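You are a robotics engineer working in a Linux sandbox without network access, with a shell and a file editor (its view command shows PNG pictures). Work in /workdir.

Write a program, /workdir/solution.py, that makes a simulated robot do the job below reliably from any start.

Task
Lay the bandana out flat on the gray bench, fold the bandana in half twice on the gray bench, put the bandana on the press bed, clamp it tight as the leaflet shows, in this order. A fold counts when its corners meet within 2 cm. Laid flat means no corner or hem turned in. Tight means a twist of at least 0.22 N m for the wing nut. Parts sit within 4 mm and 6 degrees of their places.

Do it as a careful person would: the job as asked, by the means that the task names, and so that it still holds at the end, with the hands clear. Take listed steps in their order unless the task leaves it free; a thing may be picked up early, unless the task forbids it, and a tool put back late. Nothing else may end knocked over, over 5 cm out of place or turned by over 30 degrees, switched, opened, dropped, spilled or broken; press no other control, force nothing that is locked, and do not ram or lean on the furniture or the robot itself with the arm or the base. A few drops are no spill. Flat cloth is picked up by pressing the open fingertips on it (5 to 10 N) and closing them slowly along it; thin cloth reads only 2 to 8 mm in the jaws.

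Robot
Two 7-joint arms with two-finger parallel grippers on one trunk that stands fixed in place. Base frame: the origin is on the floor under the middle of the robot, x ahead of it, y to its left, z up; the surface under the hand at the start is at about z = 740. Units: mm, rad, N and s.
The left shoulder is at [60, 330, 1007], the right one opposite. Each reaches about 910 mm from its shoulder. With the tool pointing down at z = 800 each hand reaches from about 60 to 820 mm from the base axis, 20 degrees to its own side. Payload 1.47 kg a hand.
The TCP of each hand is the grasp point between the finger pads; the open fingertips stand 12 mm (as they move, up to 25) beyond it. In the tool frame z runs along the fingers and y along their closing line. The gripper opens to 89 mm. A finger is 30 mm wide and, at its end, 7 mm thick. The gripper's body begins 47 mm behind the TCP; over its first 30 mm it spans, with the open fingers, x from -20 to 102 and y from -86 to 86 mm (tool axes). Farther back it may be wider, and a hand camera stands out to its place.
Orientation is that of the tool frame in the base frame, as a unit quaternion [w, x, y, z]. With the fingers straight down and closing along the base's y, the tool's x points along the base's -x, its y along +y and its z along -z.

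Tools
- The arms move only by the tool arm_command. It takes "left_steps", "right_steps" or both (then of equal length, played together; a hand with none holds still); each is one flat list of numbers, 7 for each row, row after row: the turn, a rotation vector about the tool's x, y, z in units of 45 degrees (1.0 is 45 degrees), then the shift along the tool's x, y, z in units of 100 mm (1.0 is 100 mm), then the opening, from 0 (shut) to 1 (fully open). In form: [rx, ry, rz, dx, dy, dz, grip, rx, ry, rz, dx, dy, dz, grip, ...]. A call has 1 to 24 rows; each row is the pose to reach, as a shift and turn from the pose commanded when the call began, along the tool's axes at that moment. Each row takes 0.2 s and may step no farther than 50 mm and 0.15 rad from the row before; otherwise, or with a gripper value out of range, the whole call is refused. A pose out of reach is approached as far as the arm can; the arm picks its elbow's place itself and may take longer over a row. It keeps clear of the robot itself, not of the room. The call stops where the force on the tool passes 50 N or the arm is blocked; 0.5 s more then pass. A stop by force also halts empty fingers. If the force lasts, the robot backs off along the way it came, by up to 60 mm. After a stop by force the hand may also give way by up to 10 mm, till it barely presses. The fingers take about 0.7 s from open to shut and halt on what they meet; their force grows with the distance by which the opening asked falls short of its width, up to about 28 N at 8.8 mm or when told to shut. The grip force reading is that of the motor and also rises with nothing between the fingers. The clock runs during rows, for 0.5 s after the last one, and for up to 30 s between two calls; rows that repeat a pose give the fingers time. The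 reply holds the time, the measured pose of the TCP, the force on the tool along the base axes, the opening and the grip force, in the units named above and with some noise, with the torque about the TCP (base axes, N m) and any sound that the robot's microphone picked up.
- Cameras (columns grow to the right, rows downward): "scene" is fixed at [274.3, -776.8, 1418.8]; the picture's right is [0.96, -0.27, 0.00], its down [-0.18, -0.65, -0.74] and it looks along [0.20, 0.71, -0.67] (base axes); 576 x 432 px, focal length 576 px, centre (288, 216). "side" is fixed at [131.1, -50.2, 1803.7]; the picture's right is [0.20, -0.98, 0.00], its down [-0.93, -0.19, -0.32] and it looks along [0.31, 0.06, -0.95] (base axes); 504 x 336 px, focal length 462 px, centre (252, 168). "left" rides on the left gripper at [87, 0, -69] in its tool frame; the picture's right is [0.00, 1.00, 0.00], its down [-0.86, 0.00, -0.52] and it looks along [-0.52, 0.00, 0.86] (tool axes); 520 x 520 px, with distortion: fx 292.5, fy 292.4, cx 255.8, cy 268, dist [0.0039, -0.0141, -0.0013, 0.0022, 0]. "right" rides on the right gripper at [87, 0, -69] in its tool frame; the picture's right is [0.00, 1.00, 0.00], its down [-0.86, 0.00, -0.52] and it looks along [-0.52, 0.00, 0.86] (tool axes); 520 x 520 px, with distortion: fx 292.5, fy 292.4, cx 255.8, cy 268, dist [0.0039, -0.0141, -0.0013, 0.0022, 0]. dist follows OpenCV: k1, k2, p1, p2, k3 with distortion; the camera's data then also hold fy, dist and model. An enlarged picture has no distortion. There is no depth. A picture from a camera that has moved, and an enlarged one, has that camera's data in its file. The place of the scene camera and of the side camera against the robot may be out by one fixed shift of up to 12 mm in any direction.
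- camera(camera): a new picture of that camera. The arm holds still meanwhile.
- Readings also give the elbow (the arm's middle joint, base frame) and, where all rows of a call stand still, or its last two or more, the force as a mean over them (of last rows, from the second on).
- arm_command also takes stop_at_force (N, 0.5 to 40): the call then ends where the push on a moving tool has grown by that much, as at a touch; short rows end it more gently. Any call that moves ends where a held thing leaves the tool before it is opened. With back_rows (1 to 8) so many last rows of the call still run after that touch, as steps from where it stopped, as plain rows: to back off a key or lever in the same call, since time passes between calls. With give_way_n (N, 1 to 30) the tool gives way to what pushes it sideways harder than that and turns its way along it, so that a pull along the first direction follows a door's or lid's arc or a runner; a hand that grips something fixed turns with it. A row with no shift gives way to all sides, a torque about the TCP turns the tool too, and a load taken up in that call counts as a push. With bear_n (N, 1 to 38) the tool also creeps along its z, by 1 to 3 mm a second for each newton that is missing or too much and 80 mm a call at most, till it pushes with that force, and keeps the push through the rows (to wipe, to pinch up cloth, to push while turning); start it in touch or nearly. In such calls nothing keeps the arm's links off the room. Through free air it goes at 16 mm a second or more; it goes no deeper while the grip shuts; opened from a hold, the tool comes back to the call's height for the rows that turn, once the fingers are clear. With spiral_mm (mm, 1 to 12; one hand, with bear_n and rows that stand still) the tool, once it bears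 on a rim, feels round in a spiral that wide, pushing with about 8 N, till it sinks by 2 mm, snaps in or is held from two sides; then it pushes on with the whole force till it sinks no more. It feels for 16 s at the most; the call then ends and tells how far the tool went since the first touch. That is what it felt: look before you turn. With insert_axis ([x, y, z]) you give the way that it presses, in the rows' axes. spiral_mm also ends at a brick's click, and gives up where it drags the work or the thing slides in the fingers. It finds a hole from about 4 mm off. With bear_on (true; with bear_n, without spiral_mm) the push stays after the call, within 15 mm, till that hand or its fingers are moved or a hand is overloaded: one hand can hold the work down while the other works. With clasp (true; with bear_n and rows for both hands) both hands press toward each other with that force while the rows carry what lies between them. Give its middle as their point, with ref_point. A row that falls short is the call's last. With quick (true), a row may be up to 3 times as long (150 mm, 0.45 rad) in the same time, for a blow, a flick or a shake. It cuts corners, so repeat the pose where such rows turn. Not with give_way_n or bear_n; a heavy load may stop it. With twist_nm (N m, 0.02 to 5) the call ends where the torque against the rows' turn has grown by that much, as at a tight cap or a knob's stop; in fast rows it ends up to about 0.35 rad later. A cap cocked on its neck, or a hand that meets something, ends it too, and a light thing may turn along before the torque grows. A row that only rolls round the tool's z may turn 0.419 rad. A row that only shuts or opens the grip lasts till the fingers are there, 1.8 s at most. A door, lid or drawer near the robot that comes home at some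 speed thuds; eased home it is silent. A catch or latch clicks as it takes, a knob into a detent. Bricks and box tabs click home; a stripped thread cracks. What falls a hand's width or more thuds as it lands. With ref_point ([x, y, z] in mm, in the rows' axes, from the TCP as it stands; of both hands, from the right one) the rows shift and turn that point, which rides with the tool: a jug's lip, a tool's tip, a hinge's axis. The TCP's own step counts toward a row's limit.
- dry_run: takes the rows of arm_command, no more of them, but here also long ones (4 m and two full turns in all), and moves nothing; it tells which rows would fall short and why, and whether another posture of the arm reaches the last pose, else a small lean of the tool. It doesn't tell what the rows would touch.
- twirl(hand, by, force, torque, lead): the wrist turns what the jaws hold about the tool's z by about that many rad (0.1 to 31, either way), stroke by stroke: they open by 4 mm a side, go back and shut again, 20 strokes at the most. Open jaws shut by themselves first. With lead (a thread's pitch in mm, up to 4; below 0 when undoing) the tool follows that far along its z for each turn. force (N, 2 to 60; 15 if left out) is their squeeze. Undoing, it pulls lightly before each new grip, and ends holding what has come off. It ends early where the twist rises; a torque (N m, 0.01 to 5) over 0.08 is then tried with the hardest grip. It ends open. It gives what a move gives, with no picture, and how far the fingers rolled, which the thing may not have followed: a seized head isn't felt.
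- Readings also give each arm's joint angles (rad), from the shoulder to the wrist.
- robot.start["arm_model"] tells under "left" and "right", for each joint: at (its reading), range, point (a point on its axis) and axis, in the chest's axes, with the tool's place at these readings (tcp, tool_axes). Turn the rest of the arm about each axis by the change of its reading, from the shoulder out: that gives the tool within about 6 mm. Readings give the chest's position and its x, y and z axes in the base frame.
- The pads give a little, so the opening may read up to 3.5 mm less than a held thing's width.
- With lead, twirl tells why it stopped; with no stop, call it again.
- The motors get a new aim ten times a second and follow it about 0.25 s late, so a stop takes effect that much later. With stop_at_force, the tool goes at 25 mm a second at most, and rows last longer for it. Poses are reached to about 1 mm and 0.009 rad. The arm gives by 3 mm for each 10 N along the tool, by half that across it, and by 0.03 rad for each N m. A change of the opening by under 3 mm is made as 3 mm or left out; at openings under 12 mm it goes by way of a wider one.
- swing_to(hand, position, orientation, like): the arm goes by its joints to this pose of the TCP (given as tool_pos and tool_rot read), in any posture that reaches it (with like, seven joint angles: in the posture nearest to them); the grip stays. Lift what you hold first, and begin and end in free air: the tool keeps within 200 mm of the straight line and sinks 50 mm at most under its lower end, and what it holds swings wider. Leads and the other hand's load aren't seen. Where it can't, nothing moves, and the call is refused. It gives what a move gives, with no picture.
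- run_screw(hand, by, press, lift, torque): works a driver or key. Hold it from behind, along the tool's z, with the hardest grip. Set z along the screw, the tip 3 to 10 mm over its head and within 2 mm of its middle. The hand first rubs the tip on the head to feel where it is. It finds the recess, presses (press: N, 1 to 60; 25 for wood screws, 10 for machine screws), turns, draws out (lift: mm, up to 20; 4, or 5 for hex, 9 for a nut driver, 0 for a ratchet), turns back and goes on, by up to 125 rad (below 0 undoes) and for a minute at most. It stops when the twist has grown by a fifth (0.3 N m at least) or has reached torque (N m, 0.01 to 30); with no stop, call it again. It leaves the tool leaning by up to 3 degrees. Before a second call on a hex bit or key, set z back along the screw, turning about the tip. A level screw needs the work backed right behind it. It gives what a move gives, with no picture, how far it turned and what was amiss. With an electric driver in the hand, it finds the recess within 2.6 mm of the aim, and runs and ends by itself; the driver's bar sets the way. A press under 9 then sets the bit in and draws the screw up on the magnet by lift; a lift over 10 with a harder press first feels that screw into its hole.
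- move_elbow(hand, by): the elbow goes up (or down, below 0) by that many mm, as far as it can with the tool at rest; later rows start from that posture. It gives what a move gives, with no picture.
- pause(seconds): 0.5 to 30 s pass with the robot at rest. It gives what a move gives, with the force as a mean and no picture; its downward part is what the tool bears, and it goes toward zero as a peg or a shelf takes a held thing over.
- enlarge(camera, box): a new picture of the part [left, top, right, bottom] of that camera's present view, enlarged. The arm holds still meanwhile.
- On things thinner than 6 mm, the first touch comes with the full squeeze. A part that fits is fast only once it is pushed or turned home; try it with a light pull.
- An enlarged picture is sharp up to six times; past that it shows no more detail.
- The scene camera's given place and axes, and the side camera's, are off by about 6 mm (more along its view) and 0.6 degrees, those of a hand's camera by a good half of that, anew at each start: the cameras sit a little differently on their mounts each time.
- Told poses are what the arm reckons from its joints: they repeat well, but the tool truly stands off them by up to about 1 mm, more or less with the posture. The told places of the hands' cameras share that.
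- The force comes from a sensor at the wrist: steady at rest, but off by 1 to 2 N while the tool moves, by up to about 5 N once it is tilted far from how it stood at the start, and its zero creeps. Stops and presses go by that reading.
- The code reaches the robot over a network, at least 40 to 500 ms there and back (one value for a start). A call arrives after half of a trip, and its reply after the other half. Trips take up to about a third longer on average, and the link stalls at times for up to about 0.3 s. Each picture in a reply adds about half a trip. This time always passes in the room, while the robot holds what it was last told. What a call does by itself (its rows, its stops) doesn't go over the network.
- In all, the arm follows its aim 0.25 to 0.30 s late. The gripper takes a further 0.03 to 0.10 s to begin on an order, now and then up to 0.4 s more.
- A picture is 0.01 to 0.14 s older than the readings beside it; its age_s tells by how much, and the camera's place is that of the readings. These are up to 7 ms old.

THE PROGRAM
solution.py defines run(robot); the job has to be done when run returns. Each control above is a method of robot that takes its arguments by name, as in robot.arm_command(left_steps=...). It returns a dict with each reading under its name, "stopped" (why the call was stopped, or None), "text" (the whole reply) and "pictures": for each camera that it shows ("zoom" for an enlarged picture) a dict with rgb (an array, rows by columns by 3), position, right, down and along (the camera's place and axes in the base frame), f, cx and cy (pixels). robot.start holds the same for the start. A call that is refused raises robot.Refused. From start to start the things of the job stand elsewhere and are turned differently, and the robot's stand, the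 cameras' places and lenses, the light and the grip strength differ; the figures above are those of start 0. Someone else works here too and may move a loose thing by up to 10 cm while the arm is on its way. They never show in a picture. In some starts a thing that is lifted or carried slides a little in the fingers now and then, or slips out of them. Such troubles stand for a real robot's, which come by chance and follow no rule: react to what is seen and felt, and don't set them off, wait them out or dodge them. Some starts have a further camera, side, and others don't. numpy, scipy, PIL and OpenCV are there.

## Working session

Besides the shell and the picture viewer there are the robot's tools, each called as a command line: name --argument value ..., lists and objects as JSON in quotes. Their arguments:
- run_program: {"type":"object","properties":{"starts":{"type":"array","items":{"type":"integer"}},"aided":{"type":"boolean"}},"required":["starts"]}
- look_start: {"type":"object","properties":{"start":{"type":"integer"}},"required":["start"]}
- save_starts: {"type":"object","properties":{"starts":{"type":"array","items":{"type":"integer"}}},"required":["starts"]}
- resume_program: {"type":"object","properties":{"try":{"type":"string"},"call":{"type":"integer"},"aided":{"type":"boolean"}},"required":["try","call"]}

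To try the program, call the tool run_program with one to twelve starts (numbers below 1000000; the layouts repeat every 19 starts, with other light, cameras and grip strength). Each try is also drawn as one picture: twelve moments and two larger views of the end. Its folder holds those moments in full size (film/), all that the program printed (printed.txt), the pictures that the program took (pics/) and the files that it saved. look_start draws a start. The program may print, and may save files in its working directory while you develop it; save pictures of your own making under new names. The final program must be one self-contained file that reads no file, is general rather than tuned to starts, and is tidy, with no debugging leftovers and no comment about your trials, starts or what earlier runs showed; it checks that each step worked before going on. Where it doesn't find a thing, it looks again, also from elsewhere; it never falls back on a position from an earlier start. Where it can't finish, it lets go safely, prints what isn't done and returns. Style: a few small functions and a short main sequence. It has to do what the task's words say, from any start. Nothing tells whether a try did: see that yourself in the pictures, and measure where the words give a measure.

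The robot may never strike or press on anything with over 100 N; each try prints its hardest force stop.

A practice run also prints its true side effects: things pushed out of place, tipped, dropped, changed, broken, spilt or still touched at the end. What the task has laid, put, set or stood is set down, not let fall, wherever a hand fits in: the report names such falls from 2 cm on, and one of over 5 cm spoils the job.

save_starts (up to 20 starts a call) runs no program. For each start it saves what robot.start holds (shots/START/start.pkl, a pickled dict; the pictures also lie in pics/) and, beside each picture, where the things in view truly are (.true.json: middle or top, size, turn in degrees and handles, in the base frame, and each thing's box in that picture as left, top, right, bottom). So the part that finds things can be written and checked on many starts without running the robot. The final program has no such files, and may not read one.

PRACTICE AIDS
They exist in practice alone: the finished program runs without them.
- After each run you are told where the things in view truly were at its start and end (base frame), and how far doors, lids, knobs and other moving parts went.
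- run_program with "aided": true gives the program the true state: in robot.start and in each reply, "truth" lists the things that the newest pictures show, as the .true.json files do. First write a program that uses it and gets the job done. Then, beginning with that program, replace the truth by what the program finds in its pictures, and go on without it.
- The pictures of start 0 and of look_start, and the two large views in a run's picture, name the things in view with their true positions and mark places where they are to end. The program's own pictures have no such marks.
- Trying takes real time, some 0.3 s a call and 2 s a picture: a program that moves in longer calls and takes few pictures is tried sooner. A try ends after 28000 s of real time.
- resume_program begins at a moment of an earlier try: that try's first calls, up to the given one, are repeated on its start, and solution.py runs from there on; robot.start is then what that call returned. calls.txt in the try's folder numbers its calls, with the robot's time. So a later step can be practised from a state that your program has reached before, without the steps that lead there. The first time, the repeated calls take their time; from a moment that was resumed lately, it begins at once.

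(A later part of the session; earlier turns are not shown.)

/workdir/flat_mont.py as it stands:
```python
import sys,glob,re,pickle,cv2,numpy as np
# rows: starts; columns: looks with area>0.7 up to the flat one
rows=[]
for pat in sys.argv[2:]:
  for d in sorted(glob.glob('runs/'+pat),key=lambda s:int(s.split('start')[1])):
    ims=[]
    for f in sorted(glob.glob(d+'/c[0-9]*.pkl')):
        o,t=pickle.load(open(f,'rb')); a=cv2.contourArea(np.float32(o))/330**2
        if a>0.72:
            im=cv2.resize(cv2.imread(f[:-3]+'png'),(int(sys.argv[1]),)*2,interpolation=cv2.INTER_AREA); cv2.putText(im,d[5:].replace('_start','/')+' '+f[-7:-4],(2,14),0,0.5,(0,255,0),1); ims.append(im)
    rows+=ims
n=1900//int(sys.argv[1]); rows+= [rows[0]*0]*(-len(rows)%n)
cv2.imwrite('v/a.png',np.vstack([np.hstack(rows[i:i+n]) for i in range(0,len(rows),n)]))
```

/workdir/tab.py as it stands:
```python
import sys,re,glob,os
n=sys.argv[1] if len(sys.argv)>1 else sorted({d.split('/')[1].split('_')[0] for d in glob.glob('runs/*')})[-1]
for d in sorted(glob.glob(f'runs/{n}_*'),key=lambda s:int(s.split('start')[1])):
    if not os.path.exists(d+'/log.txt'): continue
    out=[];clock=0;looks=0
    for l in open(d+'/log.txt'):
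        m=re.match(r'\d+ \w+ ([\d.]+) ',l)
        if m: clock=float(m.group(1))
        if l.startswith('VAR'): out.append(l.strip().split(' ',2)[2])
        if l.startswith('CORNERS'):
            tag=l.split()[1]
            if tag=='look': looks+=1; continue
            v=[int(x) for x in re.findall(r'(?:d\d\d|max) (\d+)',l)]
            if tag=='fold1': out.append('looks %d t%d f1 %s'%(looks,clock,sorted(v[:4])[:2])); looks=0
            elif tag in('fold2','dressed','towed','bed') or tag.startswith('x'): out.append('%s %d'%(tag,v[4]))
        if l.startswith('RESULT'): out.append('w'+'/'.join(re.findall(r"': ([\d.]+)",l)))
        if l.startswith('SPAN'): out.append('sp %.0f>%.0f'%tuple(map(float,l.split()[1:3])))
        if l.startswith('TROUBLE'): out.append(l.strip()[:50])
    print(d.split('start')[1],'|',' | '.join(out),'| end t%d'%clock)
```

run_program --starts '[32,33,34,35,36,37,38,39,40,43,46,50]' --aided true

```text
start 32: the program ran to its end; ended at 461 s after 166 calls; force stops 0; side effects: bandana is still touched; picture: runs/037_start32/film.png
truly, at the start (base frame, mm): bandana middle [557.0, 69.0, 762.0], its own corners [[509.0, 167.0, 741.0], [551.0, 86.0, 741.0], [618.0, -32.0, 741.0], [529.0, 105.0, 786.0]], 18% lying open; gray bench top [718.0, 40.0, 740.0], turned -90.0 degrees; press bed top [533.0, -285.0, 756.0], turned -90.0 degrees; diamond resist plate middle [535.0, 310.0, 770.0], turned -94.0 degrees; pressure puck middle [406.0, 260.0, 757.0], turned -94.0 degrees; clamp bar middle [546.0, 445.0, 762.0], turned -94.0 degrees; stop collar middle [456.0, 387.0, 757.0], turned -94.0 degrees; steel washer middle [615.0, 244.0, 757.0], turned -94.0 degrees; stop collar middle [625.0, 374.0, 757.0],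 turned -94.0 degrees; steel washer middle [675.0, 239.0, 757.0], turned -94.0 degrees; wing nut middle [358.0, 461.0, 750.0], turned -94.0 degrees; wing nut middle [828.0, 396.0, 748.0], turned 145.0 degrees; press parts board middle [538.0, 345.0, 750.0], turned -94.0 degrees; shibori press middle [533.0, -285.0, 782.0], turned -90.0 degrees
truly, at the end (base frame, mm): bandana middle [461.0, 11.0, 753.0], its own corners [[558.0, 193.0, 792.0], [308.0, 161.0, 740.0], [320.0, -171.0, 741.0], [561.0, -120.0, 780.0]], 76% lying open; gray bench top [718.0, 40.0, 740.0], turned -90.0 degrees; press bed top [533.0, -285.0, 756.0], turned -90.0 degrees; diamond resist plate middle [535.0, 311.0, 770.0], turned -94.0 degrees; pressure puck middle [406.0, 260.0, 757.0], turned -94.0 degrees; clamp bar middle [546.0, 445.0, 762.0], turned -94.0 degrees; stop collar middle [456.0, 387.0, 757.0], turned -94.0 degrees; steel washer middle [615.0, 244.0, 757.0], turned -94.0 degrees; stop collar middle [625.0, 374.0, 757.0], turned -94.0 degrees; steel washer middle [675.0, 239.0, 757.0], turned -94.0 degrees; wing nut middle [358.0, 461.0, 750.0], turned -94.0 degrees; wing nut middle [828.0, 396.0, 748.0], turned 145.0 degrees; shibori press middle [533.0, -285.0, 782.0], turned -90.0 degrees; press parts board middle [538.0, 345.0, 750.0], turned -94.0 degrees; press leaflet middle [815.0, -85.0, 873.0], turned -74.0 degrees
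exception, see log

start 33: the program ran to its end; ended at 459 s after 152 calls; force stops 0; side effects: bandana is still touched; picture: runs/037_start33/film.png
truly, at the start (base frame, mm): bandana middle [439.0, -18.0, 763.0], its own corners [[331.0, 9.0, 741.0], [413.0, 1.0, 741.0], [553.0, -63.0, 741.0], [412.0, 11.0, 781.0]], 18% lying open; gray bench top [668.0, -10.0, 740.0], turned -90.0 degrees; press bed top [483.0, -335.0, 756.0], turned -90.0 degrees; diamond resist plate middle [509.0, 311.0, 770.0], turned -89.0 degrees; pressure puck middle [319.0, 256.0, 754.0], turned -1.0 degrees; clamp bar middle [507.0, 446.0, 762.0], turned -89.0 degrees; stop collar middle [423.0, 379.0, 757.0], turned -89.0 degrees; steel washer middle [595.0, 252.0, 757.0], turned -89.0 degrees; stop collar middle [593.0, 382.0, 757.0], turned -89.0 degrees; steel washer middle [655.0, 253.0, 757.0], turned -89.0 degrees; wing nut middle [295.0, 313.0, 748.0], turned 72.0 degrees; wing nut middle [646.0, 158.0, 748.0], turned -136.0 degrees; press parts board middle [508.0, 346.0, 750.0], turned -89.0 degrees; shibori press middle [483.0, -335.0, 782.0], turned -90.0 degrees
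truly, at the end (base frame, mm): bandana middle [456.0, -29.0, 743.0], its own corners [[330.0, 139.0, 740.0], [613.0, 137.0, 741.0], [613.0, -197.0, 741.0], [328.0, -196.0, 741.0]], 87% lying open; gray bench top [668.0, -10.0, 740.0], turned -90.0 degrees; diamond resist plate middle [509.0, 311.0, 770.0], turned -89.0 degrees; pressure puck middle [319.0, 256.0, 754.0], turned -1.0 degrees; clamp bar middle [507.0, 446.0, 762.0], turned -89.0 degrees; stop collar middle [423.0, 379.0, 757.0], turned -89.0 degrees; steel washer middle [595.0, 252.0, 757.0], turned -89.0 degrees; stop collar middle [593.0, 382.0, 757.0], turned -89.0 degrees; steel washer middle [655.0, 253.0, 757.0], turned -89.0 degrees; wing nut middle [295.0, 313.0, 748.0], turned 72.0 degrees; wing nut middle [693.0, 166.0, 748.0], turned -17.0 degrees; shibori press middle [483.0, -335.0, 782.0], turned -90.0 degrees; press parts board middle [508.0, 346.0, 750.0], turned -89.0 degrees
exception, see log

start 34: the program ran to its end; ended at 497 s after 179 calls; force stops 0; side effects: bandana is still touched; picture: runs/037_start34/film.png
truly, at the start (base frame, mm): bandana middle [527.0, 12.0, 760.0], its own corners [[418.0, 37.0, 750.0], [521.0, 19.0, 741.0], [641.0, 3.0, 741.0], [478.0, 21.0, 770.0]], 18% lying open; gray bench top [668.0, 40.0, 740.0], turned -90.0 degrees; press bed top [483.0, -285.0, 756.0], turned -90.0 degrees; diamond resist plate middle [474.0, 325.0, 770.0], turned -88.0 degrees; pressure puck middle [351.0, 262.0, 757.0], turned -88.0 degrees; clamp bar middle [471.0, 460.0, 762.0], turned -88.0 degrees; stop collar middle [387.0, 393.0, 757.0], turned -88.0 degrees; steel washer middle [561.0, 268.0, 757.0], turned -88.0 degrees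; stop collar middle [557.0, 398.0, 757.0], turned -88.0 degrees; steel washer middle [621.0, 269.0, 757.0], turned -88.0 degrees; wing nut middle [296.0, 329.0, 756.0], turned -3.0 degrees; wing nut middle [694.0, 398.0, 748.0], turned 102.0 degrees; shibori press middle [483.0, -285.0, 782.0], turned -90.0 degrees; press parts board middle [473.0, 360.0, 750.0], turned -88.0 degrees; press leaflet middle [843.0, -49.0, 873.0], turned -81.0 degrees
truly, at the end (base frame, mm): bandana middle [401.0, 77.0, 1038.0], its own corners [[406.0, -118.0, 1112.0], [406.0, 164.0, 1120.0], [429.0, 135.0, 872.0], [440.0, 164.0, 1080.0]], 15% lying open; gray bench top [668.0, 40.0, 740.0], turned -90.0 degrees; press bed top [483.0, -285.0, 756.0], turned -90.0 degrees; diamond resist plate middle [474.0, 325.0, 770.0], turned -88.0 degrees; pressure puck middle [351.0, 262.0, 757.0], turned -88.0 degrees; clamp bar middle [471.0, 460.0, 762.0], turned -88.0 degrees; stop collar middle [387.0, 393.0, 757.0], turned -88.0 degrees; steel washer middle [561.0, 268.0, 757.0], turned -88.0 degrees; stop collar middle [557.0, 398.0, 757.0], turned -88.0 degrees; steel washer middle [621.0, 269.0, 757.0], turned -88.0 degrees; wing nut middle [296.0, 329.0, 756.0], turned -3.0 degrees; wing nut middle [694.0, 398.0, 748.0], turned 102.0 degrees; shibori press middle [483.0, -285.0, 782.0], turned -90.0 degrees; press parts board middle [473.0, 360.0, 750.0], turned -88.0 degrees
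exception, see log

start 35: the program ran to its end; ended at 453 s after 174 calls; force stops 0; side effects: bandana is still touched; picture: runs/037_start35/film.png
truly, at the start (base frame, mm): bandana middle [492.0, 99.0, 761.0], its own corners [[387.0, 153.0, 741.0], [484.0, 126.0, 741.0], [546.0, -11.0, 745.0], [455.0, 127.0, 765.0]], 19% lying open; gray bench top [618.0, 90.0, 740.0], turned -90.0 degrees; press bed top [433.0, -235.0, 756.0], turned -90.0 degrees; diamond resist plate middle [445.0, 413.0, 770.0], turned -85.0 degrees; pressure puck middle [326.0, 342.0, 757.0], turned -85.0 degrees; clamp bar middle [433.0, 547.0, 762.0], turned -85.0 degrees; stop collar middle [354.0, 475.0, 757.0], turned -85.0 degrees; steel washer middle [535.0, 361.0, 757.0], turned -85.0 degrees; stop collar middle [524.0, 490.0, 757.0], turned -85.0 degrees; steel washer middle [595.0, 366.0, 757.0], turned -85.0 degrees; wing nut middle [253.0, 373.0, 750.0], turned 104.0 degrees; wing nut middle [696.0, 446.0, 748.0], turned 151.0 degrees; press parts board middle [442.0, 448.0, 750.0], turned -85.0 degrees; shibori press middle [433.0, -235.0, 782.0], turned -90.0 degrees; press leaflet middle [737.0, -10.0, 873.0], turned -92.0 degrees
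truly, at the end (base frame, mm): bandana middle [493.0, 79.0, 973.0], its own corners [[506.0, 244.0, 816.0], [486.0, 240.0, 1085.0], [480.0, -78.0, 1087.0], [486.0, -70.0, 831.0]], 12% lying open; gray bench top [618.0, 90.0, 740.0], turned -90.0 degrees; press bed top [433.0, -235.0, 756.0], turned -90.0 degrees; diamond resist plate middle [445.0, 413.0, 770.0], turned -85.0 degrees; pressure puck middle [326.0, 342.0, 757.0], turned -85.0 degrees; clamp bar middle [433.0, 547.0, 762.0], turned -85.0 degrees; stop collar middle [354.0, 475.0, 757.0], turned -85.0 degrees; steel washer middle [535.0, 361.0, 757.0], turned -85.0 degrees; stop collar middle [524.0, 490.0, 757.0], turned -85.0 degrees; steel washer middle [595.0, 366.0, 757.0], turned -85.0 degrees; wing nut middle [253.0, 373.0, 750.0], turned 104.0 degrees; wing nut middle [696.0, 446.0, 748.0], turned 151.0 degrees; press leaflet middle [738.0, -10.0, 873.0], turned -92.0 degrees; shibori press middle [433.0, -235.0, 782.0], turned -90.0 degrees; press parts board middle [442.0, 448.0, 750.0], turned -85.0 degrees
exception, see log

start 36: the program ran to its end; ended at 442 s after 155 calls; force stops 0; side effects: bandana is still touched; picture: runs/037_start36/film.png
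truly, at the start (base frame, mm): bandana middle [508.0, 31.0, 759.0], its own corners [[382.0, 21.0, 749.0], [494.0, 44.0, 741.0], [635.0, -16.0, 741.0], [450.0, 37.0, 775.0]], 20% lying open; gray bench top [718.0, 40.0, 740.0], turned -90.0 degrees; press bed top [533.0, -285.0, 756.0], turned -90.0 degrees; diamond resist plate middle [527.0, 305.0, 770.0], turned -91.0 degrees; pressure puck middle [401.0, 247.0, 757.0], turned -91.0 degrees; clamp bar middle [530.0, 440.0, 762.0], turned -91.0 degrees; stop collar middle [443.0, 376.0, 757.0], turned -91.0 degrees; steel washer middle [611.0, 243.0, 757.0], turned -91.0 degrees; stop collar middle [613.0, 373.0, 757.0], turned -91.0 degrees; steel washer middle [670.0, 241.0, 757.0], turned -91.0 degrees; wing nut middle [414.0, 500.0, 748.0], turned -174.0 degrees; wing nut middle [812.0, 311.0, 748.0], turned -14.0 degrees; shibori press middle [533.0, -285.0, 782.0], turned -90.0 degrees; press parts board middle [528.0, 340.0, 750.0], turned -91.0 degrees; press leaflet middle [888.0, -3.0, 873.0], turned -93.0 degrees
truly, at the end (base frame, mm): bandana middle [433.0, -22.0, 742.0], its own corners [[377.0, 72.0, 742.0], [388.0, 71.0, 744.0], [380.0, 74.0, 741.0], [376.0, 69.0, 741.0]], 26% lying open; gray bench top [718.0, 40.0, 740.0], turned -90.0 degrees; press bed top [533.0, -285.0, 756.0], turned -90.0 degrees; diamond resist plate middle [527.0, 305.0, 770.0], turned -91.0 degrees; pressure puck middle [401.0, 247.0, 757.0], turned -91.0 degrees; clamp bar middle [530.0, 440.0, 762.0], turned -91.0 degrees; stop collar middle [443.0, 376.0, 757.0], turned -91.0 degrees; steel washer middle [611.0, 243.0, 757.0], turned -91.0 degrees; stop collar middle [613.0, 373.0, 757.0], turned -91.0 degrees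; steel washer middle [670.0, 241.0, 757.0], turned -91.0 degrees; wing nut middle [414.0, 500.0, 748.0], turned -174.0 degrees; wing nut middle [812.0, 311.0, 748.0], turned -14.0 degrees; shibori press middle [533.0, -285.0, 782.0], turned -90.0 degrees; press parts board middle [528.0, 340.0, 750.0], turned -91.0 degrees; press leaflet middle [888.0, -3.0, 873.0], turned -93.0 degrees
exception, see log

start 37: the program ran to its end; ended at 476 s after 168 calls; force stops 0; side effects: bandana is still touched; picture: runs/037_start37/film.png
truly, at the start (base frame, mm): bandana middle [471.0, -21.0, 764.0], its own corners [[364.0, 28.0, 750.0], [453.0, -22.0, 741.0], [576.0, -71.0, 741.0], [425.0, -5.0, 792.0]], 18% lying open; gray bench top [618.0, 40.0, 740.0], turned -90.0 degrees; press bed top [433.0, -285.0, 756.0], turned -90.0 degrees; diamond resist plate middle [414.0, 344.0, 770.0], turned -92.0 degrees; pressure puck middle [286.0, 289.0, 757.0], turned -92.0 degrees; clamp bar middle [419.0, 479.0, 762.0], turned -92.0 degrees; stop collar middle [331.0, 417.0, 757.0], turned -92.0 degrees; steel washer middle [496.0, 281.0, 757.0], turned -92.0 degrees; stop collar middle [501.0, 411.0, 757.0], turned -92.0 degrees; steel washer middle [556.0, 278.0, 757.0], turned -92.0 degrees; wing nut middle [369.0, 243.0, 748.0], turned -28.0 degrees; wing nut middle [707.0, 481.0, 748.0], turned 56.0 degrees; press parts board middle [415.0, 379.0, 750.0], turned -92.0 degrees; shibori press middle [433.0, -285.0, 782.0], turned -90.0 degrees; press leaflet middle [750.0, -42.0, 873.0], turned -83.0 degrees
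truly, at the end (base frame, mm): bandana middle [427.0, 26.0, 743.0], its own corners [[300.0, 189.0, 740.0], [562.0, 174.0, 762.0], [585.0, -141.0, 743.0], [300.0, -145.0, 741.0]], 86% lying open; gray bench top [618.0, 40.0, 740.0], turned -90.0 degrees; press bed top [433.0, -285.0, 756.0], turned -90.0 degrees; diamond resist plate middle [414.0, 344.0, 770.0], turned -92.0 degrees; pressure puck middle [286.0, 289.0, 757.0], turned -92.0 degrees; clamp bar middle [419.0, 479.0, 762.0], turned -92.0 degrees; stop collar middle [331.0, 417.0, 757.0], turned -92.0 degrees; steel washer middle [496.0, 281.0, 757.0], turned -92.0 degrees; stop collar middle [501.0, 411.0, 757.0], turned -92.0 degrees; steel washer middle [556.0, 278.0, 757.0], turned -92.0 degrees; wing nut middle [369.0, 243.0, 748.0], turned -28.0 degrees; wing nut middle [707.0, 481.0, 748.0], turned 56.0 degrees; shibori press middle [433.0, -285.0, 782.0], turned -90.0 degrees; press parts board middle [415.0, 379.0, 750.0], turned -92.0 degrees; press leaflet middle [754.0, -42.0, 873.0], turned -84.0 degrees
exception, see log

start 38: the program ran to its end; ended at 447 s after 150 calls; force stops 0; side effects: bandana is still touched; picture: runs/037_start38/film.png
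truly, at the start (base frame, mm): bandana middle [508.0, 29.0, 767.0], its own corners [[420.0, 99.0, 741.0], [506.0, 31.0, 741.0], [565.0, -64.0, 741.0], [513.0, 75.0, 779.0]], 17% lying open; gray bench top [618.0, -10.0, 740.0], turned -90.0 degrees; press bed top [433.0, -335.0, 756.0], turned -90.0 degrees; diamond resist plate middle [438.0, 283.0, 770.0], turned -85.0 degrees; pressure puck middle [319.0, 211.0, 757.0], turned -85.0 degrees; clamp bar middle [425.0, 417.0, 762.0], turned -85.0 degrees; stop collar middle [347.0, 345.0, 757.0], turned -85.0 degrees; steel washer middle [528.0, 230.0, 757.0], turned -85.0 degrees; stop collar middle [516.0, 360.0, 757.0], turned -85.0 degrees; steel washer middle [587.0, 236.0, 757.0], turned -85.0 degrees; wing nut middle [244.0, 289.0, 748.0], turned 0.0 degrees; wing nut middle [663.0, 260.0, 748.0], turned 60.0 degrees; shibori press middle [433.0, -335.0, 782.0], turned -90.0 degrees; press leaflet middle [770.0, -76.0, 873.0], turned -75.0 degrees; press parts board middle [434.0, 317.0, 750.0], turned -85.0 degrees
truly, at the end (base frame, mm): bandana middle [416.0, -337.0, 762.0], its own corners [[344.0, -250.0, 758.0], [352.0, -247.0, 758.0], [350.0, -255.0, 761.0], [346.0, -257.0, 760.0]], 25% lying open; gray bench top [618.0, -10.0, 740.0], turned -90.0 degrees; press bed top [433.0, -335.0, 756.0], turned -90.0 degrees; diamond resist plate middle [438.0, 283.0, 770.0], turned -85.0 degrees; pressure puck middle [319.0, 211.0, 757.0], turned -85.0 degrees; clamp bar middle [425.0, 417.0, 762.0], turned -85.0 degrees; stop collar middle [347.0, 345.0, 757.0], turned -85.0 degrees; steel washer middle [528.0, 230.0, 757.0], turned -85.0 degrees; stop collar middle [516.0, 360.0, 757.0], turned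 -85.0 degrees; steel washer middle [587.0, 236.0, 757.0], turned -85.0 degrees; wing nut middle [244.0, 289.0, 748.0], turned 0.0 degrees; wing nut middle [663.0, 260.0, 748.0], turned 60.0 degrees; shibori press middle [433.0, -335.0, 782.0], turned -90.0 degrees; press parts board middle [434.0, 317.0, 750.0], turned -85.0 degrees
exception, see log

start 39: the program ran to its end; ended at 467 s after 167 calls; force stops 0; side effects: bandana is still touched; picture: runs/037_start39/film.png
truly, at the start (base frame, mm): bandana middle [399.0, 95.0, 760.0], its own corners [[308.0, 144.0, 742.0], [394.0, 98.0, 741.0], [501.0, 36.0, 741.0], [353.0, 109.0, 770.0]], 18% lying open; gray bench top [618.0, 90.0, 740.0], turned -90.0 degrees; press bed top [433.0, -235.0, 756.0], turned -90.0 degrees; diamond resist plate middle [433.0, 380.0, 770.0], turned -90.0 degrees; pressure puck middle [308.0, 320.0, 757.0], turned -90.0 degrees; clamp bar middle [433.0, 515.0, 762.0], turned -90.0 degrees; stop collar middle [348.0, 450.0, 757.0], turned -90.0 degrees; steel washer middle [518.0, 320.0, 757.0], turned -90.0 degrees; stop collar middle [518.0, 450.0, 757.0], turned -90.0 degrees; steel washer middle [578.0, 320.0, 757.0], turned -90.0 degrees; wing nut middle [255.0, 393.0, 756.0], turned 98.0 degrees; wing nut middle [672.0, 339.0, 748.0], turned 33.0 degrees; press parts board middle [433.0, 415.0, 750.0], turned -90.0 degrees; shibori press middle [433.0, -235.0, 782.0], turned -90.0 degrees; press leaflet middle [747.0, 51.0, 873.0], turned -89.0 degrees
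truly, at the end (base frame, mm): bandana middle [422.0, -230.0, 759.0], its own corners [[370.0, -129.0, 759.0], [378.0, -126.0, 758.0], [371.0, -136.0, 767.0], [367.0, -135.0, 760.0]], 27% lying open; gray bench top [618.0, 90.0, 740.0], turned -90.0 degrees; press bed top [433.0, -235.0, 756.0], turned -90.0 degrees; diamond resist plate middle [433.0, 380.0, 770.0], turned -90.0 degrees; pressure puck middle [308.0, 320.0, 757.0], turned -90.0 degrees; clamp bar middle [433.0, 515.0, 762.0], turned -90.0 degrees; stop collar middle [348.0, 450.0, 757.0], turned -90.0 degrees; steel washer middle [518.0, 320.0, 757.0], turned -90.0 degrees; stop collar middle [518.0, 450.0, 757.0], turned -90.0 degrees; steel washer middle [578.0, 320.0, 757.0], turned -90.0 degrees; wing nut middle [255.0, 393.0, 756.0], turned 98.0 degrees; wing nut middle [672.0, 339.0, 748.0], turned 33.0 degrees; shibori press middle [433.0, -235.0, 782.0], turned -90.0 degrees; press parts board middle [433.0, 415.0, 750.0], turned -90.0 degrees
exception, see log

start 40: the program ran to its end; ended at 455 s after 159 calls; force stops 0; side effects: bandana is still touched; picture: runs/037_start40/film.png
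truly, at the start (base frame, mm): bandana middle [485.0, 127.0, 765.0], its own corners [[379.0, 160.0, 747.0], [464.0, 138.0, 741.0], [597.0, 84.0, 741.0], [445.0, 159.0, 781.0]], 17% lying open; gray bench top [668.0, 140.0, 740.0], turned -90.0 degrees; press bed top [483.0, -185.0, 756.0], turned -90.0 degrees; diamond resist plate middle [481.0, 426.0, 770.0], turned -92.0 degrees; pressure puck middle [353.0, 371.0, 757.0], turned -92.0 degrees; clamp bar middle [486.0, 561.0, 762.0], turned -92.0 degrees; stop collar middle [398.0, 499.0, 757.0], turned -92.0 degrees; steel washer middle [563.0, 362.0, 757.0], turned -92.0 degrees; stop collar middle [568.0, 492.0, 757.0], turned -92.0 degrees; steel washer middle [623.0, 360.0, 757.0], turned -92.0 degrees; wing nut middle [291.0, 387.0, 748.0], turned 6.0 degrees; wing nut middle [678.0, 575.0, 748.0], turned 21.0 degrees; press parts board middle [482.0, 461.0, 750.0], turned -92.0 degrees; shibori press middle [483.0, -185.0, 782.0], turned -90.0 degrees; press leaflet middle [794.0, 74.0, 873.0], turned -82.0 degrees
truly, at the end (base frame, mm): bandana middle [381.0, 127.0, 995.0], its own corners [[429.0, -7.0, 1087.0], [354.0, -22.0, 841.0], [358.0, 292.0, 856.0], [417.0, 259.0, 1085.0]], 24% lying open; gray bench top [668.0, 140.0, 740.0], turned -90.0 degrees; press bed top [483.0, -185.0, 756.0], turned -90.0 degrees; diamond resist plate middle [481.0, 426.0, 770.0], turned -92.0 degrees; pressure puck middle [353.0, 371.0, 757.0], turned -92.0 degrees; clamp bar middle [486.0, 561.0, 762.0], turned -92.0 degrees; stop collar middle [398.0, 499.0, 757.0], turned -92.0 degrees; steel washer middle [563.0, 362.0, 757.0], turned -92.0 degrees; stop collar middle [568.0, 492.0, 757.0], turned -92.0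 degrees; steel washer middle [623.0, 360.0, 757.0], turned -92.0 degrees; wing nut middle [291.0, 387.0, 748.0], turned 6.0 degrees; wing nut middle [678.0, 575.0, 748.0], turned 21.0 degrees; shibori press middle [483.0, -185.0, 782.0], turned -90.0 degrees; press parts board middle [482.0, 461.0, 750.0], turned -92.0 degrees
exception, see log

start 43: the program ran to its end; ended at 444 s after 163 calls; force stops 0; side effects: bandana is still touched; picture: runs/037_start43/film.png
truly, at the start (base frame, mm): bandana middle [513.0, 151.0, 763.0], its own corners [[399.0, 208.0, 751.0], [509.0, 167.0, 741.0], [604.0, 75.0, 741.0], [489.0, 162.0, 788.0]], 19% lying open; gray bench top [618.0, 140.0, 740.0], turned -90.0 degrees; press bed top [433.0, -185.0, 756.0], turned -90.0 degrees; diamond resist plate middle [439.0, 441.0, 770.0], turned -88.0 degrees; pressure puck middle [316.0, 376.0, 757.0], turned -88.0 degrees; clamp bar middle [434.0, 576.0, 762.0], turned -88.0 degrees; stop collar middle [351.0, 508.0, 757.0], turned -88.0 degrees; steel washer middle [526.0, 384.0, 757.0], turned -88.0 degrees; stop collar middle [521.0, 514.0, 757.0], turned -88.0 degrees; steel washer middle [586.0, 386.0, 757.0], turned -88.0 degrees; wing nut middle [245.0, 367.0, 748.0], turned 103.0 degrees; wing nut middle [635.0, 418.0, 750.0], turned -99.0 degrees; shibori press middle [433.0, -185.0, 782.0], turned -90.0 degrees; press leaflet middle [768.0, 194.0, 873.0], turned -86.0 degrees; press parts board middle [438.0, 476.0, 750.0], turned -88.0 degrees
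truly, at the end (base frame, mm): bandana middle [339.0, 75.0, 743.0], its own corners [[277.0, 167.0, 743.0], [278.0, 164.0, 742.0], [282.0, 169.0, 742.0], [280.0, 164.0, 744.0]], 24% lying open; gray bench top [618.0, 140.0, 740.0], turned -90.0 degrees; press bed top [433.0, -185.0, 756.0], turned -90.0 degrees; diamond resist plate middle [439.0, 441.0, 770.0], turned -88.0 degrees; pressure puck middle [316.0, 376.0, 757.0], turned -88.0 degrees; clamp bar middle [434.0, 576.0, 762.0], turned -88.0 degrees; stop collar middle [351.0, 508.0, 757.0], turned -88.0 degrees; steel washer middle [526.0, 384.0, 757.0], turned -88.0 degrees; stop collar middle [521.0, 514.0, 757.0], turned -88.0 degrees; steel washer middle [586.0, 386.0, 757.0], turned -88.0 degrees; wing nut middle [245.0, 367.0, 748.0], turned 103.0 degrees; wing nut middle [635.0, 418.0, 750.0], turned -99.0 degrees; shibori press middle [433.0, -185.0, 782.0], turned -90.0 degrees; press parts board middle [438.0, 476.0, 750.0], turned -88.0 degrees; press leaflet middle [768.0, 194.0, 873.0], turned -86.0 degrees
exception, see log

start 46: the program ran to its end; ended at 463 s after 167 calls; force stops 0; side effects: bandana is still touched; picture: runs/037_start46/film.png
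truly, at the start (base frame, mm): bandana middle [566.0, 159.0, 764.0], its own corners [[466.0, 214.0, 743.0], [559.0, 161.0, 741.0], [671.0, 100.0, 741.0], [546.0, 163.0, 796.0]], 18% lying open; gray bench top [718.0, 190.0, 740.0], turned -90.0 degrees; press bed top [533.0, -135.0, 756.0], turned -90.0 degrees; diamond resist plate middle [528.0, 490.0, 770.0], turned -91.0 degrees; pressure puck middle [354.0, 392.0, 754.0], turned 96.0 degrees; clamp bar middle [531.0, 625.0, 762.0], turned -91.0 degrees; stop collar middle [444.0, 562.0, 757.0], turned -91.0 degrees; steel washer middle [612.0, 429.0, 757.0], turned -91.0 degrees; stop collar middle [614.0, 559.0, 757.0], turned -91.0 degrees; steel washer middle [672.0, 427.0, 757.0], turned -91.0 degrees; wing nut middle [348.0, 533.0, 756.0], turned -107.0 degrees; wing nut middle [763.0, 524.0, 748.0], turned -79.0 degrees; shibori press middle [533.0, -135.0, 782.0], turned -90.0 degrees; press parts board middle [529.0, 525.0, 750.0], turned -91.0 degrees
truly, at the end (base frame, mm): bandana middle [521.0, 170.0, 742.0], its own corners [[354.0, 10.0, 741.0], [674.0, 33.0, 742.0], [692.0, 305.0, 755.0], [364.0, 339.0, 741.0]], 93% lying open; gray bench top [718.0, 190.0, 740.0], turned -90.0 degrees; diamond resist plate middle [528.0, 490.0, 770.0], turned -91.0 degrees; pressure puck middle [354.0, 398.0, 755.0], turned 97.0 degrees; clamp bar middle [531.0, 625.0, 762.0], turned -91.0 degrees; stop collar middle [445.0, 562.0, 757.0], turned -91.0 degrees; steel washer middle [612.0, 429.0, 757.0], turned -91.0 degrees; stop collar middle [614.0, 559.0, 757.0], turned -91.0 degrees; steel washer middle [672.0, 428.0, 757.0], turned -91.0 degrees; wing nut middle [349.0, 535.0, 756.0], turned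 -107.0 degrees; wing nut middle [763.0, 524.0, 748.0], turned -79.0 degrees; shibori press middle [532.0, -141.0, 782.0], turned -88.0 degrees; press leaflet middle [891.0, 82.0, 873.0], turned -106.0 degrees; press parts board middle [529.0, 525.0, 750.0], turned -91.0 degrees
exception, see log

start 50: the program ran to its end; ended at 477 s after 153 calls; force stops 0; side effects: bandana is still touched; picture: runs/037_start50/film.png
truly, at the start (base frame, mm): bandana middle [568.0, 127.0, 766.0], its own corners [[481.0, 193.0, 751.0], [558.0, 133.0, 741.0], [645.0, 76.0, 741.0], [562.0, 153.0, 799.0]], 14% lying open; gray bench top [718.0, 140.0, 740.0], turned -90.0 degrees; press bed top [533.0, -185.0, 756.0], turned -90.0 degrees; diamond resist plate middle [560.0, 468.0, 770.0], turned 89.0 degrees; pressure puck middle [537.0, 344.0, 755.0], turned -99.0 degrees; clamp bar middle [530.0, 580.0, 762.0], turned -96.0 degrees; stop collar middle [438.0, 525.0, 757.0], turned -96.0 degrees; steel washer middle [593.0, 377.0, 757.0], turned -96.0 degrees; stop collar middle [607.0, 506.0, 757.0], turned -96.0 degrees; steel washer middle [652.0, 370.0, 757.0], turned -96.0 degrees; wing nut middle [356.0, 488.0, 756.0], turned 75.0 degrees; wing nut middle [828.0, 383.0, 748.0], turned 114.0 degrees; shibori press middle [533.0, -185.0, 782.0], turned -90.0 degrees; press parts board middle [519.0, 480.0, 750.0], turned -96.0 degrees; press leaflet middle [865.0, 26.0, 873.0], turned -92.0 degrees
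truly, at the end (base frame, mm): bandana middle [514.0, 107.0, 743.0], its own corners [[394.0, -70.0, 740.0], [373.0, 263.0, 741.0], [652.0, 279.0, 748.0], [666.0, -29.0, 740.0]], 84% lying open; gray bench top [718.0, 140.0, 740.0], turned -90.0 degrees; press bed top [532.0, -186.0, 756.0], turned -90.0 degrees; diamond resist plate middle [560.0, 468.0, 770.0], turned 89.0 degrees; pressure puck middle [537.0, 344.0, 755.0], turned -99.0 degrees; clamp bar middle [530.0, 580.0, 762.0], turned -96.0 degrees; stop collar middle [438.0, 525.0, 757.0], turned -96.0 degrees; steel washer middle [593.0, 377.0, 757.0], turned -96.0 degrees; stop collar middle [607.0, 506.0, 757.0], turned -96.0 degrees; steel washer middle [652.0, 370.0, 757.0], turned -96.0 degrees; wing nut middle [356.0, 488.0, 756.0], turned 75.0 degrees; wing nut middle [828.0, 383.0, 748.0], turned 114.0 degrees; shibori press middle [532.0, -186.0, 782.0], turned -90.0 degrees; press parts board middle [519.0, 480.0, 750.0], turned -96.0 degrees
exception, see log
```

```bash
cd /workdir; python3 tab.py; for d in runs/037_*; do echo "== $d $(grep VAR $d/log.txt)"; grep -E "^(LAID|FLAT|SHEET)" $d/log.txt | awk '/^LAID/{printf "\n  %s -> ", $0} /^SHEET/{s=$0} /^FLAT/{printf "%s %s", substr(s,7), $2}'; echo; done | cut -c1-170
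```

```text
32 | {'P': 2} | end t454
33 | {'P': 0} | end t456
34 | {'P': 2} | end t494
35 | {'P': 0} | end t448
36 | {'P': 1} | looks 8 t368 f1 [7, 9] | w3.2/2.7 | sp 129>151 | fold2 13 | end t439
37 | {'P': 1} | end t473
38 | {'P': 1} | looks 7 t349 f1 [7, 7] | w3.1/3.6 | sp 132>154 | fold2 10 | end t443
39 | {'P': 1} | looks 8 t373 f1 [4, 9] | w3.1/3.1 | sp 129>152 | fold2 13 | end t464
40 | {'P': 2} | end t453
43 | {'P': 2} | looks 8 t364 f1 [3, 6] | w3.2/2.9 | sp 128>155 | fold2 8 | end t435
46 | {'P': 2} | end t460
50 | {'P': 0} | end t463
== runs/037_start32 VAR 10805 {'P': 2}
box 185 137 area 0.170 short [ 2. 45.  5.  1.] sides [192. 175. 124. 113.] skew 115 wave 25 Falsebox 367 145 area 0.249 short [43.  1. 71. 18.] sides [367. 155. 287. 107.
  LAID 2 False 1 302 -> box 356 131 area 0.260 short [20.  1. 48.  6.] sides [362.  88. 279. 149.] skew 20 wave 43 False
  LAID 2 False -1 368 -> box 318 315 area 0.561 short [185.   1.   6.  22.] sides [306. 305. 315. 301.] skew 11 wave 160 False
  LAID 2 False 1 268 -> box 335 308 area 0.769 short [44.  9. 13.  2.] sides [292. 293. 340. 302.] skew 0 wave 40 False
  LAID 2 True -1 253 -> box 337 328 area 0.913 short [0. 3. 5. 7.] sides [274. 297. 337. 337.] skew 35 wave 15 False
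  LAID 2 True 1 255 -> box 336 335 area 0.985 short [ 4.  5.  3. 10.] sides [333. 332. 301. 320.] skew 29 wave 14 False
  LAID 2 True -1 254 -> box 331 308 area 0.882 short [11.  3.  5.  1.] sides [308. 295. 320. 301.] skew 12 wave 7 False
  LAID 2 True 1 240 -> box 388 364 area 0.947 short [ 6. 55.  3. 61.] sides [388. 334. 351. 364.] skew 50 wave 59 False
  LAID 2 True -1 254 -> box 326 322 area 0.821 short [6. 4. 6. 2.] sides [288. 286. 324. 313.] skew 7 wave 16 False
== runs/037_start33 VAR 10185 {'P': 0}
box 199 147 area 0.169 short [25. 12. 31. 27.] sides [177. 131. 204. 123.] skew 123 wave 25 Falsebox 326 158 area 0.332 short [27. 15. 48.  1.] sides [340. 156. 250. 122.
  LAID 0 False 1 324 -> box 344 119 area 0.326 short [17. 14. 18. 48.] sides [362. 119. 382. 102.] skew 13 wave 38 False
  LAID 0 False -1 302 -> box 346 202 area 0.523 short [11.  5.  4.  3.] sides [330. 208. 336. 128.] skew 4 wave 13 False
  LAID 0 False 1 342 -> box 340 315 area 0.696 short [  8.   2.   5. 159.] sides [339. 304. 320. 308.] skew 22 wave 135 False
  LAID 0 False -1 298 -> box 340 328 area 0.991 short [3. 1. 1. 3.] sides [330. 322. 332. 320.] skew 13 wave 3 True
  LAID 0 False 1 301 -> box 340 332 area 1.012 short [3. 3. 5. 3.] sides [337. 323. 337. 324.] skew 5 wave 5 True
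  LAID 0 False -1 296 -> box 342 329 area 1.004 short [0. 2. 3. 1.] sides [329. 320. 337. 322.] skew 4 wave 4 False
  LAID 0 False 1 296 -> box 339 337 area 1.020 short [2. 1. 3. 6.] sides [318. 335. 335. 339.] skew 14 wave 5 False
== runs/037_start34 VAR 10910 {'P': 2}
box 195 130 area 0.169 short [10. 10.  4. 19.] sides [172. 133. 165. 120.] skew 92 wave 14 Falsebox 335 126 area 0.266 short [18. 15.  1. 24.] sides [349.  54. 323.  67.]
  LAID 2 False 1 331 -> box 342 320 area 0.828 short [ 5.  8. 46.  5.] sides [305. 330. 206. 313.] skew 55 wave 75 False
  LAID 2 True -1 222 -> box 334 310 area 0.817 short [43.  5.  9. 23.] sides [276. 288. 323. 295.] skew 8 wave 34 False
  LAID 2 False -1 285 -> box 334 295 area 0.842 short [13.  2. 15.  1.] sides [298. 281. 332. 301.] skew 12 wave 21 False
  LAID 2 True 1 237 -> box 339 336 area 1.015 short [ 3.  1.  2. 12.] sides [333. 328. 331. 331.] skew 9 wave 5 False
  LAID 2 True -1 239 -> box 336 327 area 0.930 short [2. 2. 1. 0.] sides [332. 292. 292. 303.] skew 65 wave 25 Falsebox 344 156 area 0.349 short [35. 23.  6. 12.] sides [
  LAID 2 False 1 310 -> box 379 185 area 0.411 short [ 4. 19. 33. 27.] sides [ 96. 288. 420. 187.] skew 100 wave 22 False
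  LAID 2 False -1 299 -> box 334 245 area 0.673 short [11.  1.  3.  4.] sides [296. 244. 293. 223.] skew 23 wave 29 Falsebox 399 168 area 0.322 short [  4.  14. 126.  62.
== runs/037_start35 VAR 10089 {'P': 0}
box 221 146 area 0.183 short [19. 18. 20. 10.] sides [229.  96. 161.  82.] skew 20 wave 28 Falsebox 377 139 area 0.289 short [ 12.  55. 136.   4.] sides [297. 242. 500.  
  LAID 0 False -1 208 -> box 340 168 area 0.329 short [ 7. 42. 50. 45.] sides [213. 228. 403. 171.] skew 36 wave 62 False
  LAID 0 False 1 401 -> box 315 310 area 0.429 short [  1.  30. 208.  23.] sides [323. 290. 322. 303.] skew 3 wave 195 False
  LAID 0 False -1 304 -> box 336 335 area 0.910 short [ 8. 16.  1. 14.] sides [306. 341. 334. 298.] skew 26 wave 34 False
  LAID 0 False 1 276 -> box 338 335 area 0.988 short [ 3.  2.  0. 25.] sides [338. 306. 322. 333.] skew 16 wave 6 False
  LAID 0 False -1 300 -> box 341 336 area 0.983 short [ 0.  5.  3. 20.] sides [329. 336. 338. 300.] skew 16 wave 6 False
  LAID 0 False -1 301 -> box 338 338 area 1.009 short [ 3.  2. 21.  2.] sides [332. 336. 333. 318.] skew 16 wave 3 False
  LAID 0 False -1 293 -> box 338 334 area 0.999 short [ 2.  0.  2. 20.] sides [326. 333. 334. 324.] skew 6 wave 4 False
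  LAID 0 False -1 301 -> box 337 335 area 1.017 short [ 1.  6. 19.  3.] sides [334. 327. 334. 333.] skew 0 wave 3 False
  LAID 0 False -1 301 -> box 340 332 area 1.003 short [ 1.  1.  3. 19.] sides [328. 332. 332. 327.] skew 8 wave 4 False
== runs/037_start36 VAR 10405 {'P': 1}
box 247 142 area 0.199 short [17. 22. 18. 16.] sides [205.  79. 248.  87.] skew 57 wave 37 Falsebox 344 150 area 0.329 short [50. 38. 52. 13.] sides [407. 169. 247. 130.]
  LAID 1 False -1 332 -> box 374 247 area 0.558 short [ 38.  31. 108. 114.] sides [423. 251. 374. 251.] skew 9 wave 91 False
  LAID 1 False 1 225 -> box 338 319 area 0.753 short [12.  5. 66. 67.] sides [351. 251. 341. 290.] skew 24 wave 59 False
  LAID 1 False -1 307 -> box 341 336 area 1.000 short [7. 1. 3. 2.] sides [337. 320. 327. 334.] skew 13 wave 5 False
  LAID 1 False 1 302 -> box 342 339 area 1.027 short [4. 2. 5. 3.] sides [342. 328. 341. 327.] skew 5 wave 5 True
  LAID 1 False -1 305 -> box 343 328 area 0.973 short [8. 6. 3. 2.] sides [338. 323. 341. 294.] skew 25 wave 5 False
  LAID 1 False 1 300 -> box 341 337 area 1.032 short [4. 3. 5. 4.] sides [340. 331. 340. 326.] skew 1 wave 6 True
== runs/037_start37 VAR 9925 {'P': 1}
box 193 130 area 0.167 short [ 6. 15.  5. 16.] sides [160. 112. 168. 145.] skew 93 wave 13 Falsebox 418 167 area 0.415 short [ 1. 32. 43.  2.] sides [451. 212. 246. 106.]
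  LAID 1 False -1 297 -> box 387 233 area 0.496 short [  8.  26. 131. 107.] sides [405. 227. 387. 197.] skew 38 wave 109 False
  LAID 1 False -1 394 -> box 403 187 area 0.322 short [ 86.   5. 133. 118.] sides [480. 170. 403. 210.] skew 81 wave 113 False
  LAID 1 False 1 284 -> box 332 324 area 0.816 short [1. 1. 6. 2.] sides [276. 272. 333. 264.] skew 13 wave 49 False
  LAID 1 False -1 299 -> box 333 330 area 0.920 short [ 1.  3.  0. 13.] sides [331. 309. 289. 326.] skew 2 wave 5 False
  LAID 1 False -1 301 -> box 335 328 area 0.973 short [ 2.  2.  3. 19.] sides [326. 319. 330. 320.] skew 11 wave 5 False
  LAID 1 False -1 297 -> box 334 334 area 0.999 short [ 1. 16.  2.  0.] sides [327. 329. 333. 330.] skew 3 wave 3 False
  LAID 1 False -1 299 -> box 338 328 area 0.978 short [ 5.  1.  1. 17.] sides [327. 324. 329. 322.] skew 8 wave 4 False
  LAID 1 False -1 297 -> box 335 326 area 0.973 short [ 1.  6. 16.  4.] sides [332. 322. 330. 323.] skew 8 wave 5 False
== runs/037_start38 VAR 10903 {'P': 1}
box 192 148 area 0.178 short [10. 21.  4. 30.] sides [159. 132. 182. 154.] skew 81 wave 16 Falsebox 316 196 area 0.386 short [  1. 111.  25.   1.] sides [315. 180. 320. 1
  LAID 1 False 1 294 -> box 343 274 area 0.666 short [  3.   5.  20. 121.] sides [345. 253. 318. 271.] skew 32 wave 94 False
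  LAID 1 False -1 303 -> box 340 336 area 1.010 short [9. 3. 3. 4.] sides [337. 321. 329. 324.] skew 8 wave 6 False
  LAID 1 False 1 296 -> box 342 341 area 1.035 short [2. 2. 3. 2.] sides [336. 338. 338. 325.] skew 5 wave 6 True
  LAID 1 False -1 304 -> box 342 330 area 1.005 short [3. 3. 1. 1.] sides [335. 329. 336. 320.] skew 2 wave 8 False
  LAID 1 False 1 301 -> box 345 341 area 1.041 short [2. 2. 2. 4.] sides [337. 339. 339. 330.] skew 12 wave 7 True
== runs/037_start39 VAR 10198 {'P': 1}
box 190 134 area 0.174 short [ 2. 16.  0. 42.] sides [151.  88. 198. 178.] skew 114 wave 22 Falsebox 347 133 area 0.268 short [19. 74. 18. 17.] sides [290. 118. 357. 120.
  LAID 1 False 1 348 -> box 317 276 area 0.510 short [  1.   4.  11. 158.] sides [302. 285. 309. 227.] skew 38 wave 136 False
  LAID 1 False -1 236 -> box 307 302 area 0.658 short [3. 8. 4. 6.] sides [273. 304. 220. 233.] skew 41 wave 49 False
  LAID 1 False -1 278 -> box 335 335 area 0.906 short [3. 4. 3. 2.] sides [310. 334. 331. 264.] skew 22 wave 9 False
  LAID 1 False 1 301 -> box 339 334 area 1.004 short [2. 3. 2. 4.] sides [332. 329. 335. 327.] skew 7 wave 4 True
  LAID 1 False -1 301 -> box 338 332 area 1.009 short [3. 5. 2. 2.] sides [338. 326. 336. 327.] skew 1 wave 3 True
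  LAID 1 False 1 296 -> box 342 338 area 1.027 short [4. 1. 3. 3.] sides [329. 338. 335. 337.] skew 8 wave 4 True
== runs/037_start40 VAR 10013 {'P': 2}
box 191 137 area 0.167 short [ 2. 44.  2. 10.] sides [179. 151. 140. 151.] skew 129 wave 30 Falsebox 347 135 area 0.254 short [ 16.  53. 302.  54.] sides [238. 419. 663. 
  LAID 2 False 1 354 -> box 331 245 area 0.423 short [  0.   6.  36. 176.] sides [324. 281. 330. 235.] skew 19 wave 150 False
  LAID 2 False -1 274 -> box 430 222 area 0.440 short [143. 134.   8.  25.] sides [430. 201. 431. 175.] skew 10 wave 124 Falsebox 450 204 area 0.440 short [148. 133.   6.
  LAID 2 False -1 259 -> box 330 324 area 0.914 short [ 2. 16.  9.  2.] sides [300. 299. 326. 320.] skew 23 wave 13 False
  LAID 2 True -1 237 -> box 339 331 area 0.983 short [5. 1. 8. 0.] sides [327. 330. 327. 310.] skew 9 wave 8 False
  LAID 2 True 1 259 -> box 335 335 area 0.981 short [2. 4. 9. 9.] sides [327. 329. 315. 328.] skew 24 wave 14 False
  LAID 2 True -1 252 -> box 334 332 area 0.941 short [ 0.  1.  9. 11.] sides [286. 330. 320. 320.] skew 42 wave 14 False
== runs/037_start43 VAR 10106 {'P': 2}
box 213 138 area 0.167 short [17. 16.  6. 18.] sides [181. 148. 150. 120.] skew 114 wave 24 Falsebox 260 156 area 0.264 short [48. 30.  6. 23.] sides [287.  82. 230. 135.
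  LAID 2 False 1 208 -> box 322 289 area 0.543 short [  3.  22. 119. 120.] sides [334. 264. 322. 283.] skew 6 wave 93 False
  LAID 2 False -1 305 -> box 341 310 area 0.885 short [5. 1. 0. 2.] sides [322. 294. 322. 293.] skew 17 wave 6 Falsebox 382 169 area 0.338 short [ 46.  15. 110.  63.] sid
  LAID 2 False 1 241 -> box 334 330 area 0.838 short [ 6.  3. 60.  1.] sides [339. 309. 267. 319.] skew 52 wave 47 False
  LAID 2 True -1 254 -> box 332 331 area 0.946 short [0. 9. 4. 4.] sides [312. 333. 329. 301.] skew 3 wave 9 False
  LAID 2 True 1 240 -> box 336 334 area 1.010 short [3. 3. 2. 4.] sides [331. 330. 328. 334.] skew 1 wave 3 True
== runs/037_start46 VAR 10802 {'P': 2}
box 200 133 area 0.172 short [20. 13. 19. 21.] sides [184.  81. 206. 115.] skew 79 wave 27 Falsebox 317 158 area 0.269 short [  3.  48. 256.  77.] sides [185. 406. 536. 2
  LAID 2 False 1 322 -> box 355 166 area 0.449 short [1. 3. 8. 4.] sides [326. 139. 325. 145.] skew 32 wave 20 False
  LAID 2 True -1 270 -> box 338 210 area 0.494 short [16.  2.  1.  2.] sides [349. 144. 277. 223.] skew 48 wave 26 False
  LAID 2 False 1 266 -> box 336 207 area 0.535 short [ 4.  3. 12. 21.] sides [336. 157. 338. 215.] skew 11 wave 31 False
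  LAID 2 True -1 383 -> box 439 228 area 0.473 short [ 91.  46. 143. 143.] sides [547. 234. 439. 278.] skew 51 wave 122 False
  LAID 2 True 1 268 -> box 337 336 area 0.916 short [ 4.  7. 54. 13.] sides [331. 340. 277. 340.] skew 40 wave 44 False
  LAID 2 True -1 252 -> box 337 336 area 0.974 short [3. 2. 4. 2.] sides [325. 329. 330. 295.] skew 4 wave 10 False
  LAID 2 True 1 259 -> box 339 336 area 1.007 short [3. 2. 5. 1.] sides [334. 330. 324. 323.] skew 2 wave 5 True
  LAID 2 True -1 254 -> box 336 336 area 0.989 short [0. 2. 0. 3.] sides [306. 325. 333. 327.] skew 7 wave 7 False
== runs/037_start50 VAR 10458 {'P': 0}
box 175 124 area 0.143 short [12. 17. 13. 58.] sides [154. 111. 220. 141.] skew 106 wave 44 Falsebox 322 170 area 0.378 short [ 3. 17.  3.  8.] sides [287. 103. 314. 124.
  LAID 0 False 1 356 -> box 397 191 area 0.379 short [142. 113.  24.   2.] sides [397. 185. 413. 192.] skew 12 wave 118 False
  LAID 0 False -1 269 -> box 328 307 area 0.808 short [11.  5. 19.  4.] sides [321. 295. 297. 281.] skew 10 wave 20 False
  LAID 0 False -1 301 -> box 334 331 area 0.907 short [2. 4. 4. 6.] sides [332. 297. 326. 334.] skew 31 wave 23 False
  LAID 0 False -1 257 -> box 335 326 area 0.871 short [6. 9. 2. 4.] sides [304. 316. 336. 291.] skew 34 wave 11 False
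  LAID 0 False -1 306 -> box 337 329 area 0.927 short [10.  4.  4.  1.] sides [332. 297. 326. 329.] skew 30 wave 11 False
  LAID 0 False 1 294 -> box 334 304 area 0.836 short [5. 5. 4. 5.] sides [325. 263. 327. 306.] skew 19 wave 12 False
  LAID 0 False -1 281 -> box 336 332 area 0.981 short [6. 1. 1. 3.] sides [333. 297. 330. 327.] skew 24 wave 14 False
  LAID 0 False 1 294 -> box 337 322 area 0.921 short [ 4.  1. 22.  1.] sides [336. 330. 321. 300.] skew 17 wave 21 False
```

```bash
cd /workdir && python3 flat_mont.py 230 '037_start36' '037_start37' '037_start38' '037_start39' '037_start33' '037_start35' '037_start50' && cp v/a.png v/b.png && python3 flat_mont.py 230 '037_start32' '037_start34' '037_start40' '037_start43' '037_start46'
```

```text
(no output)
```

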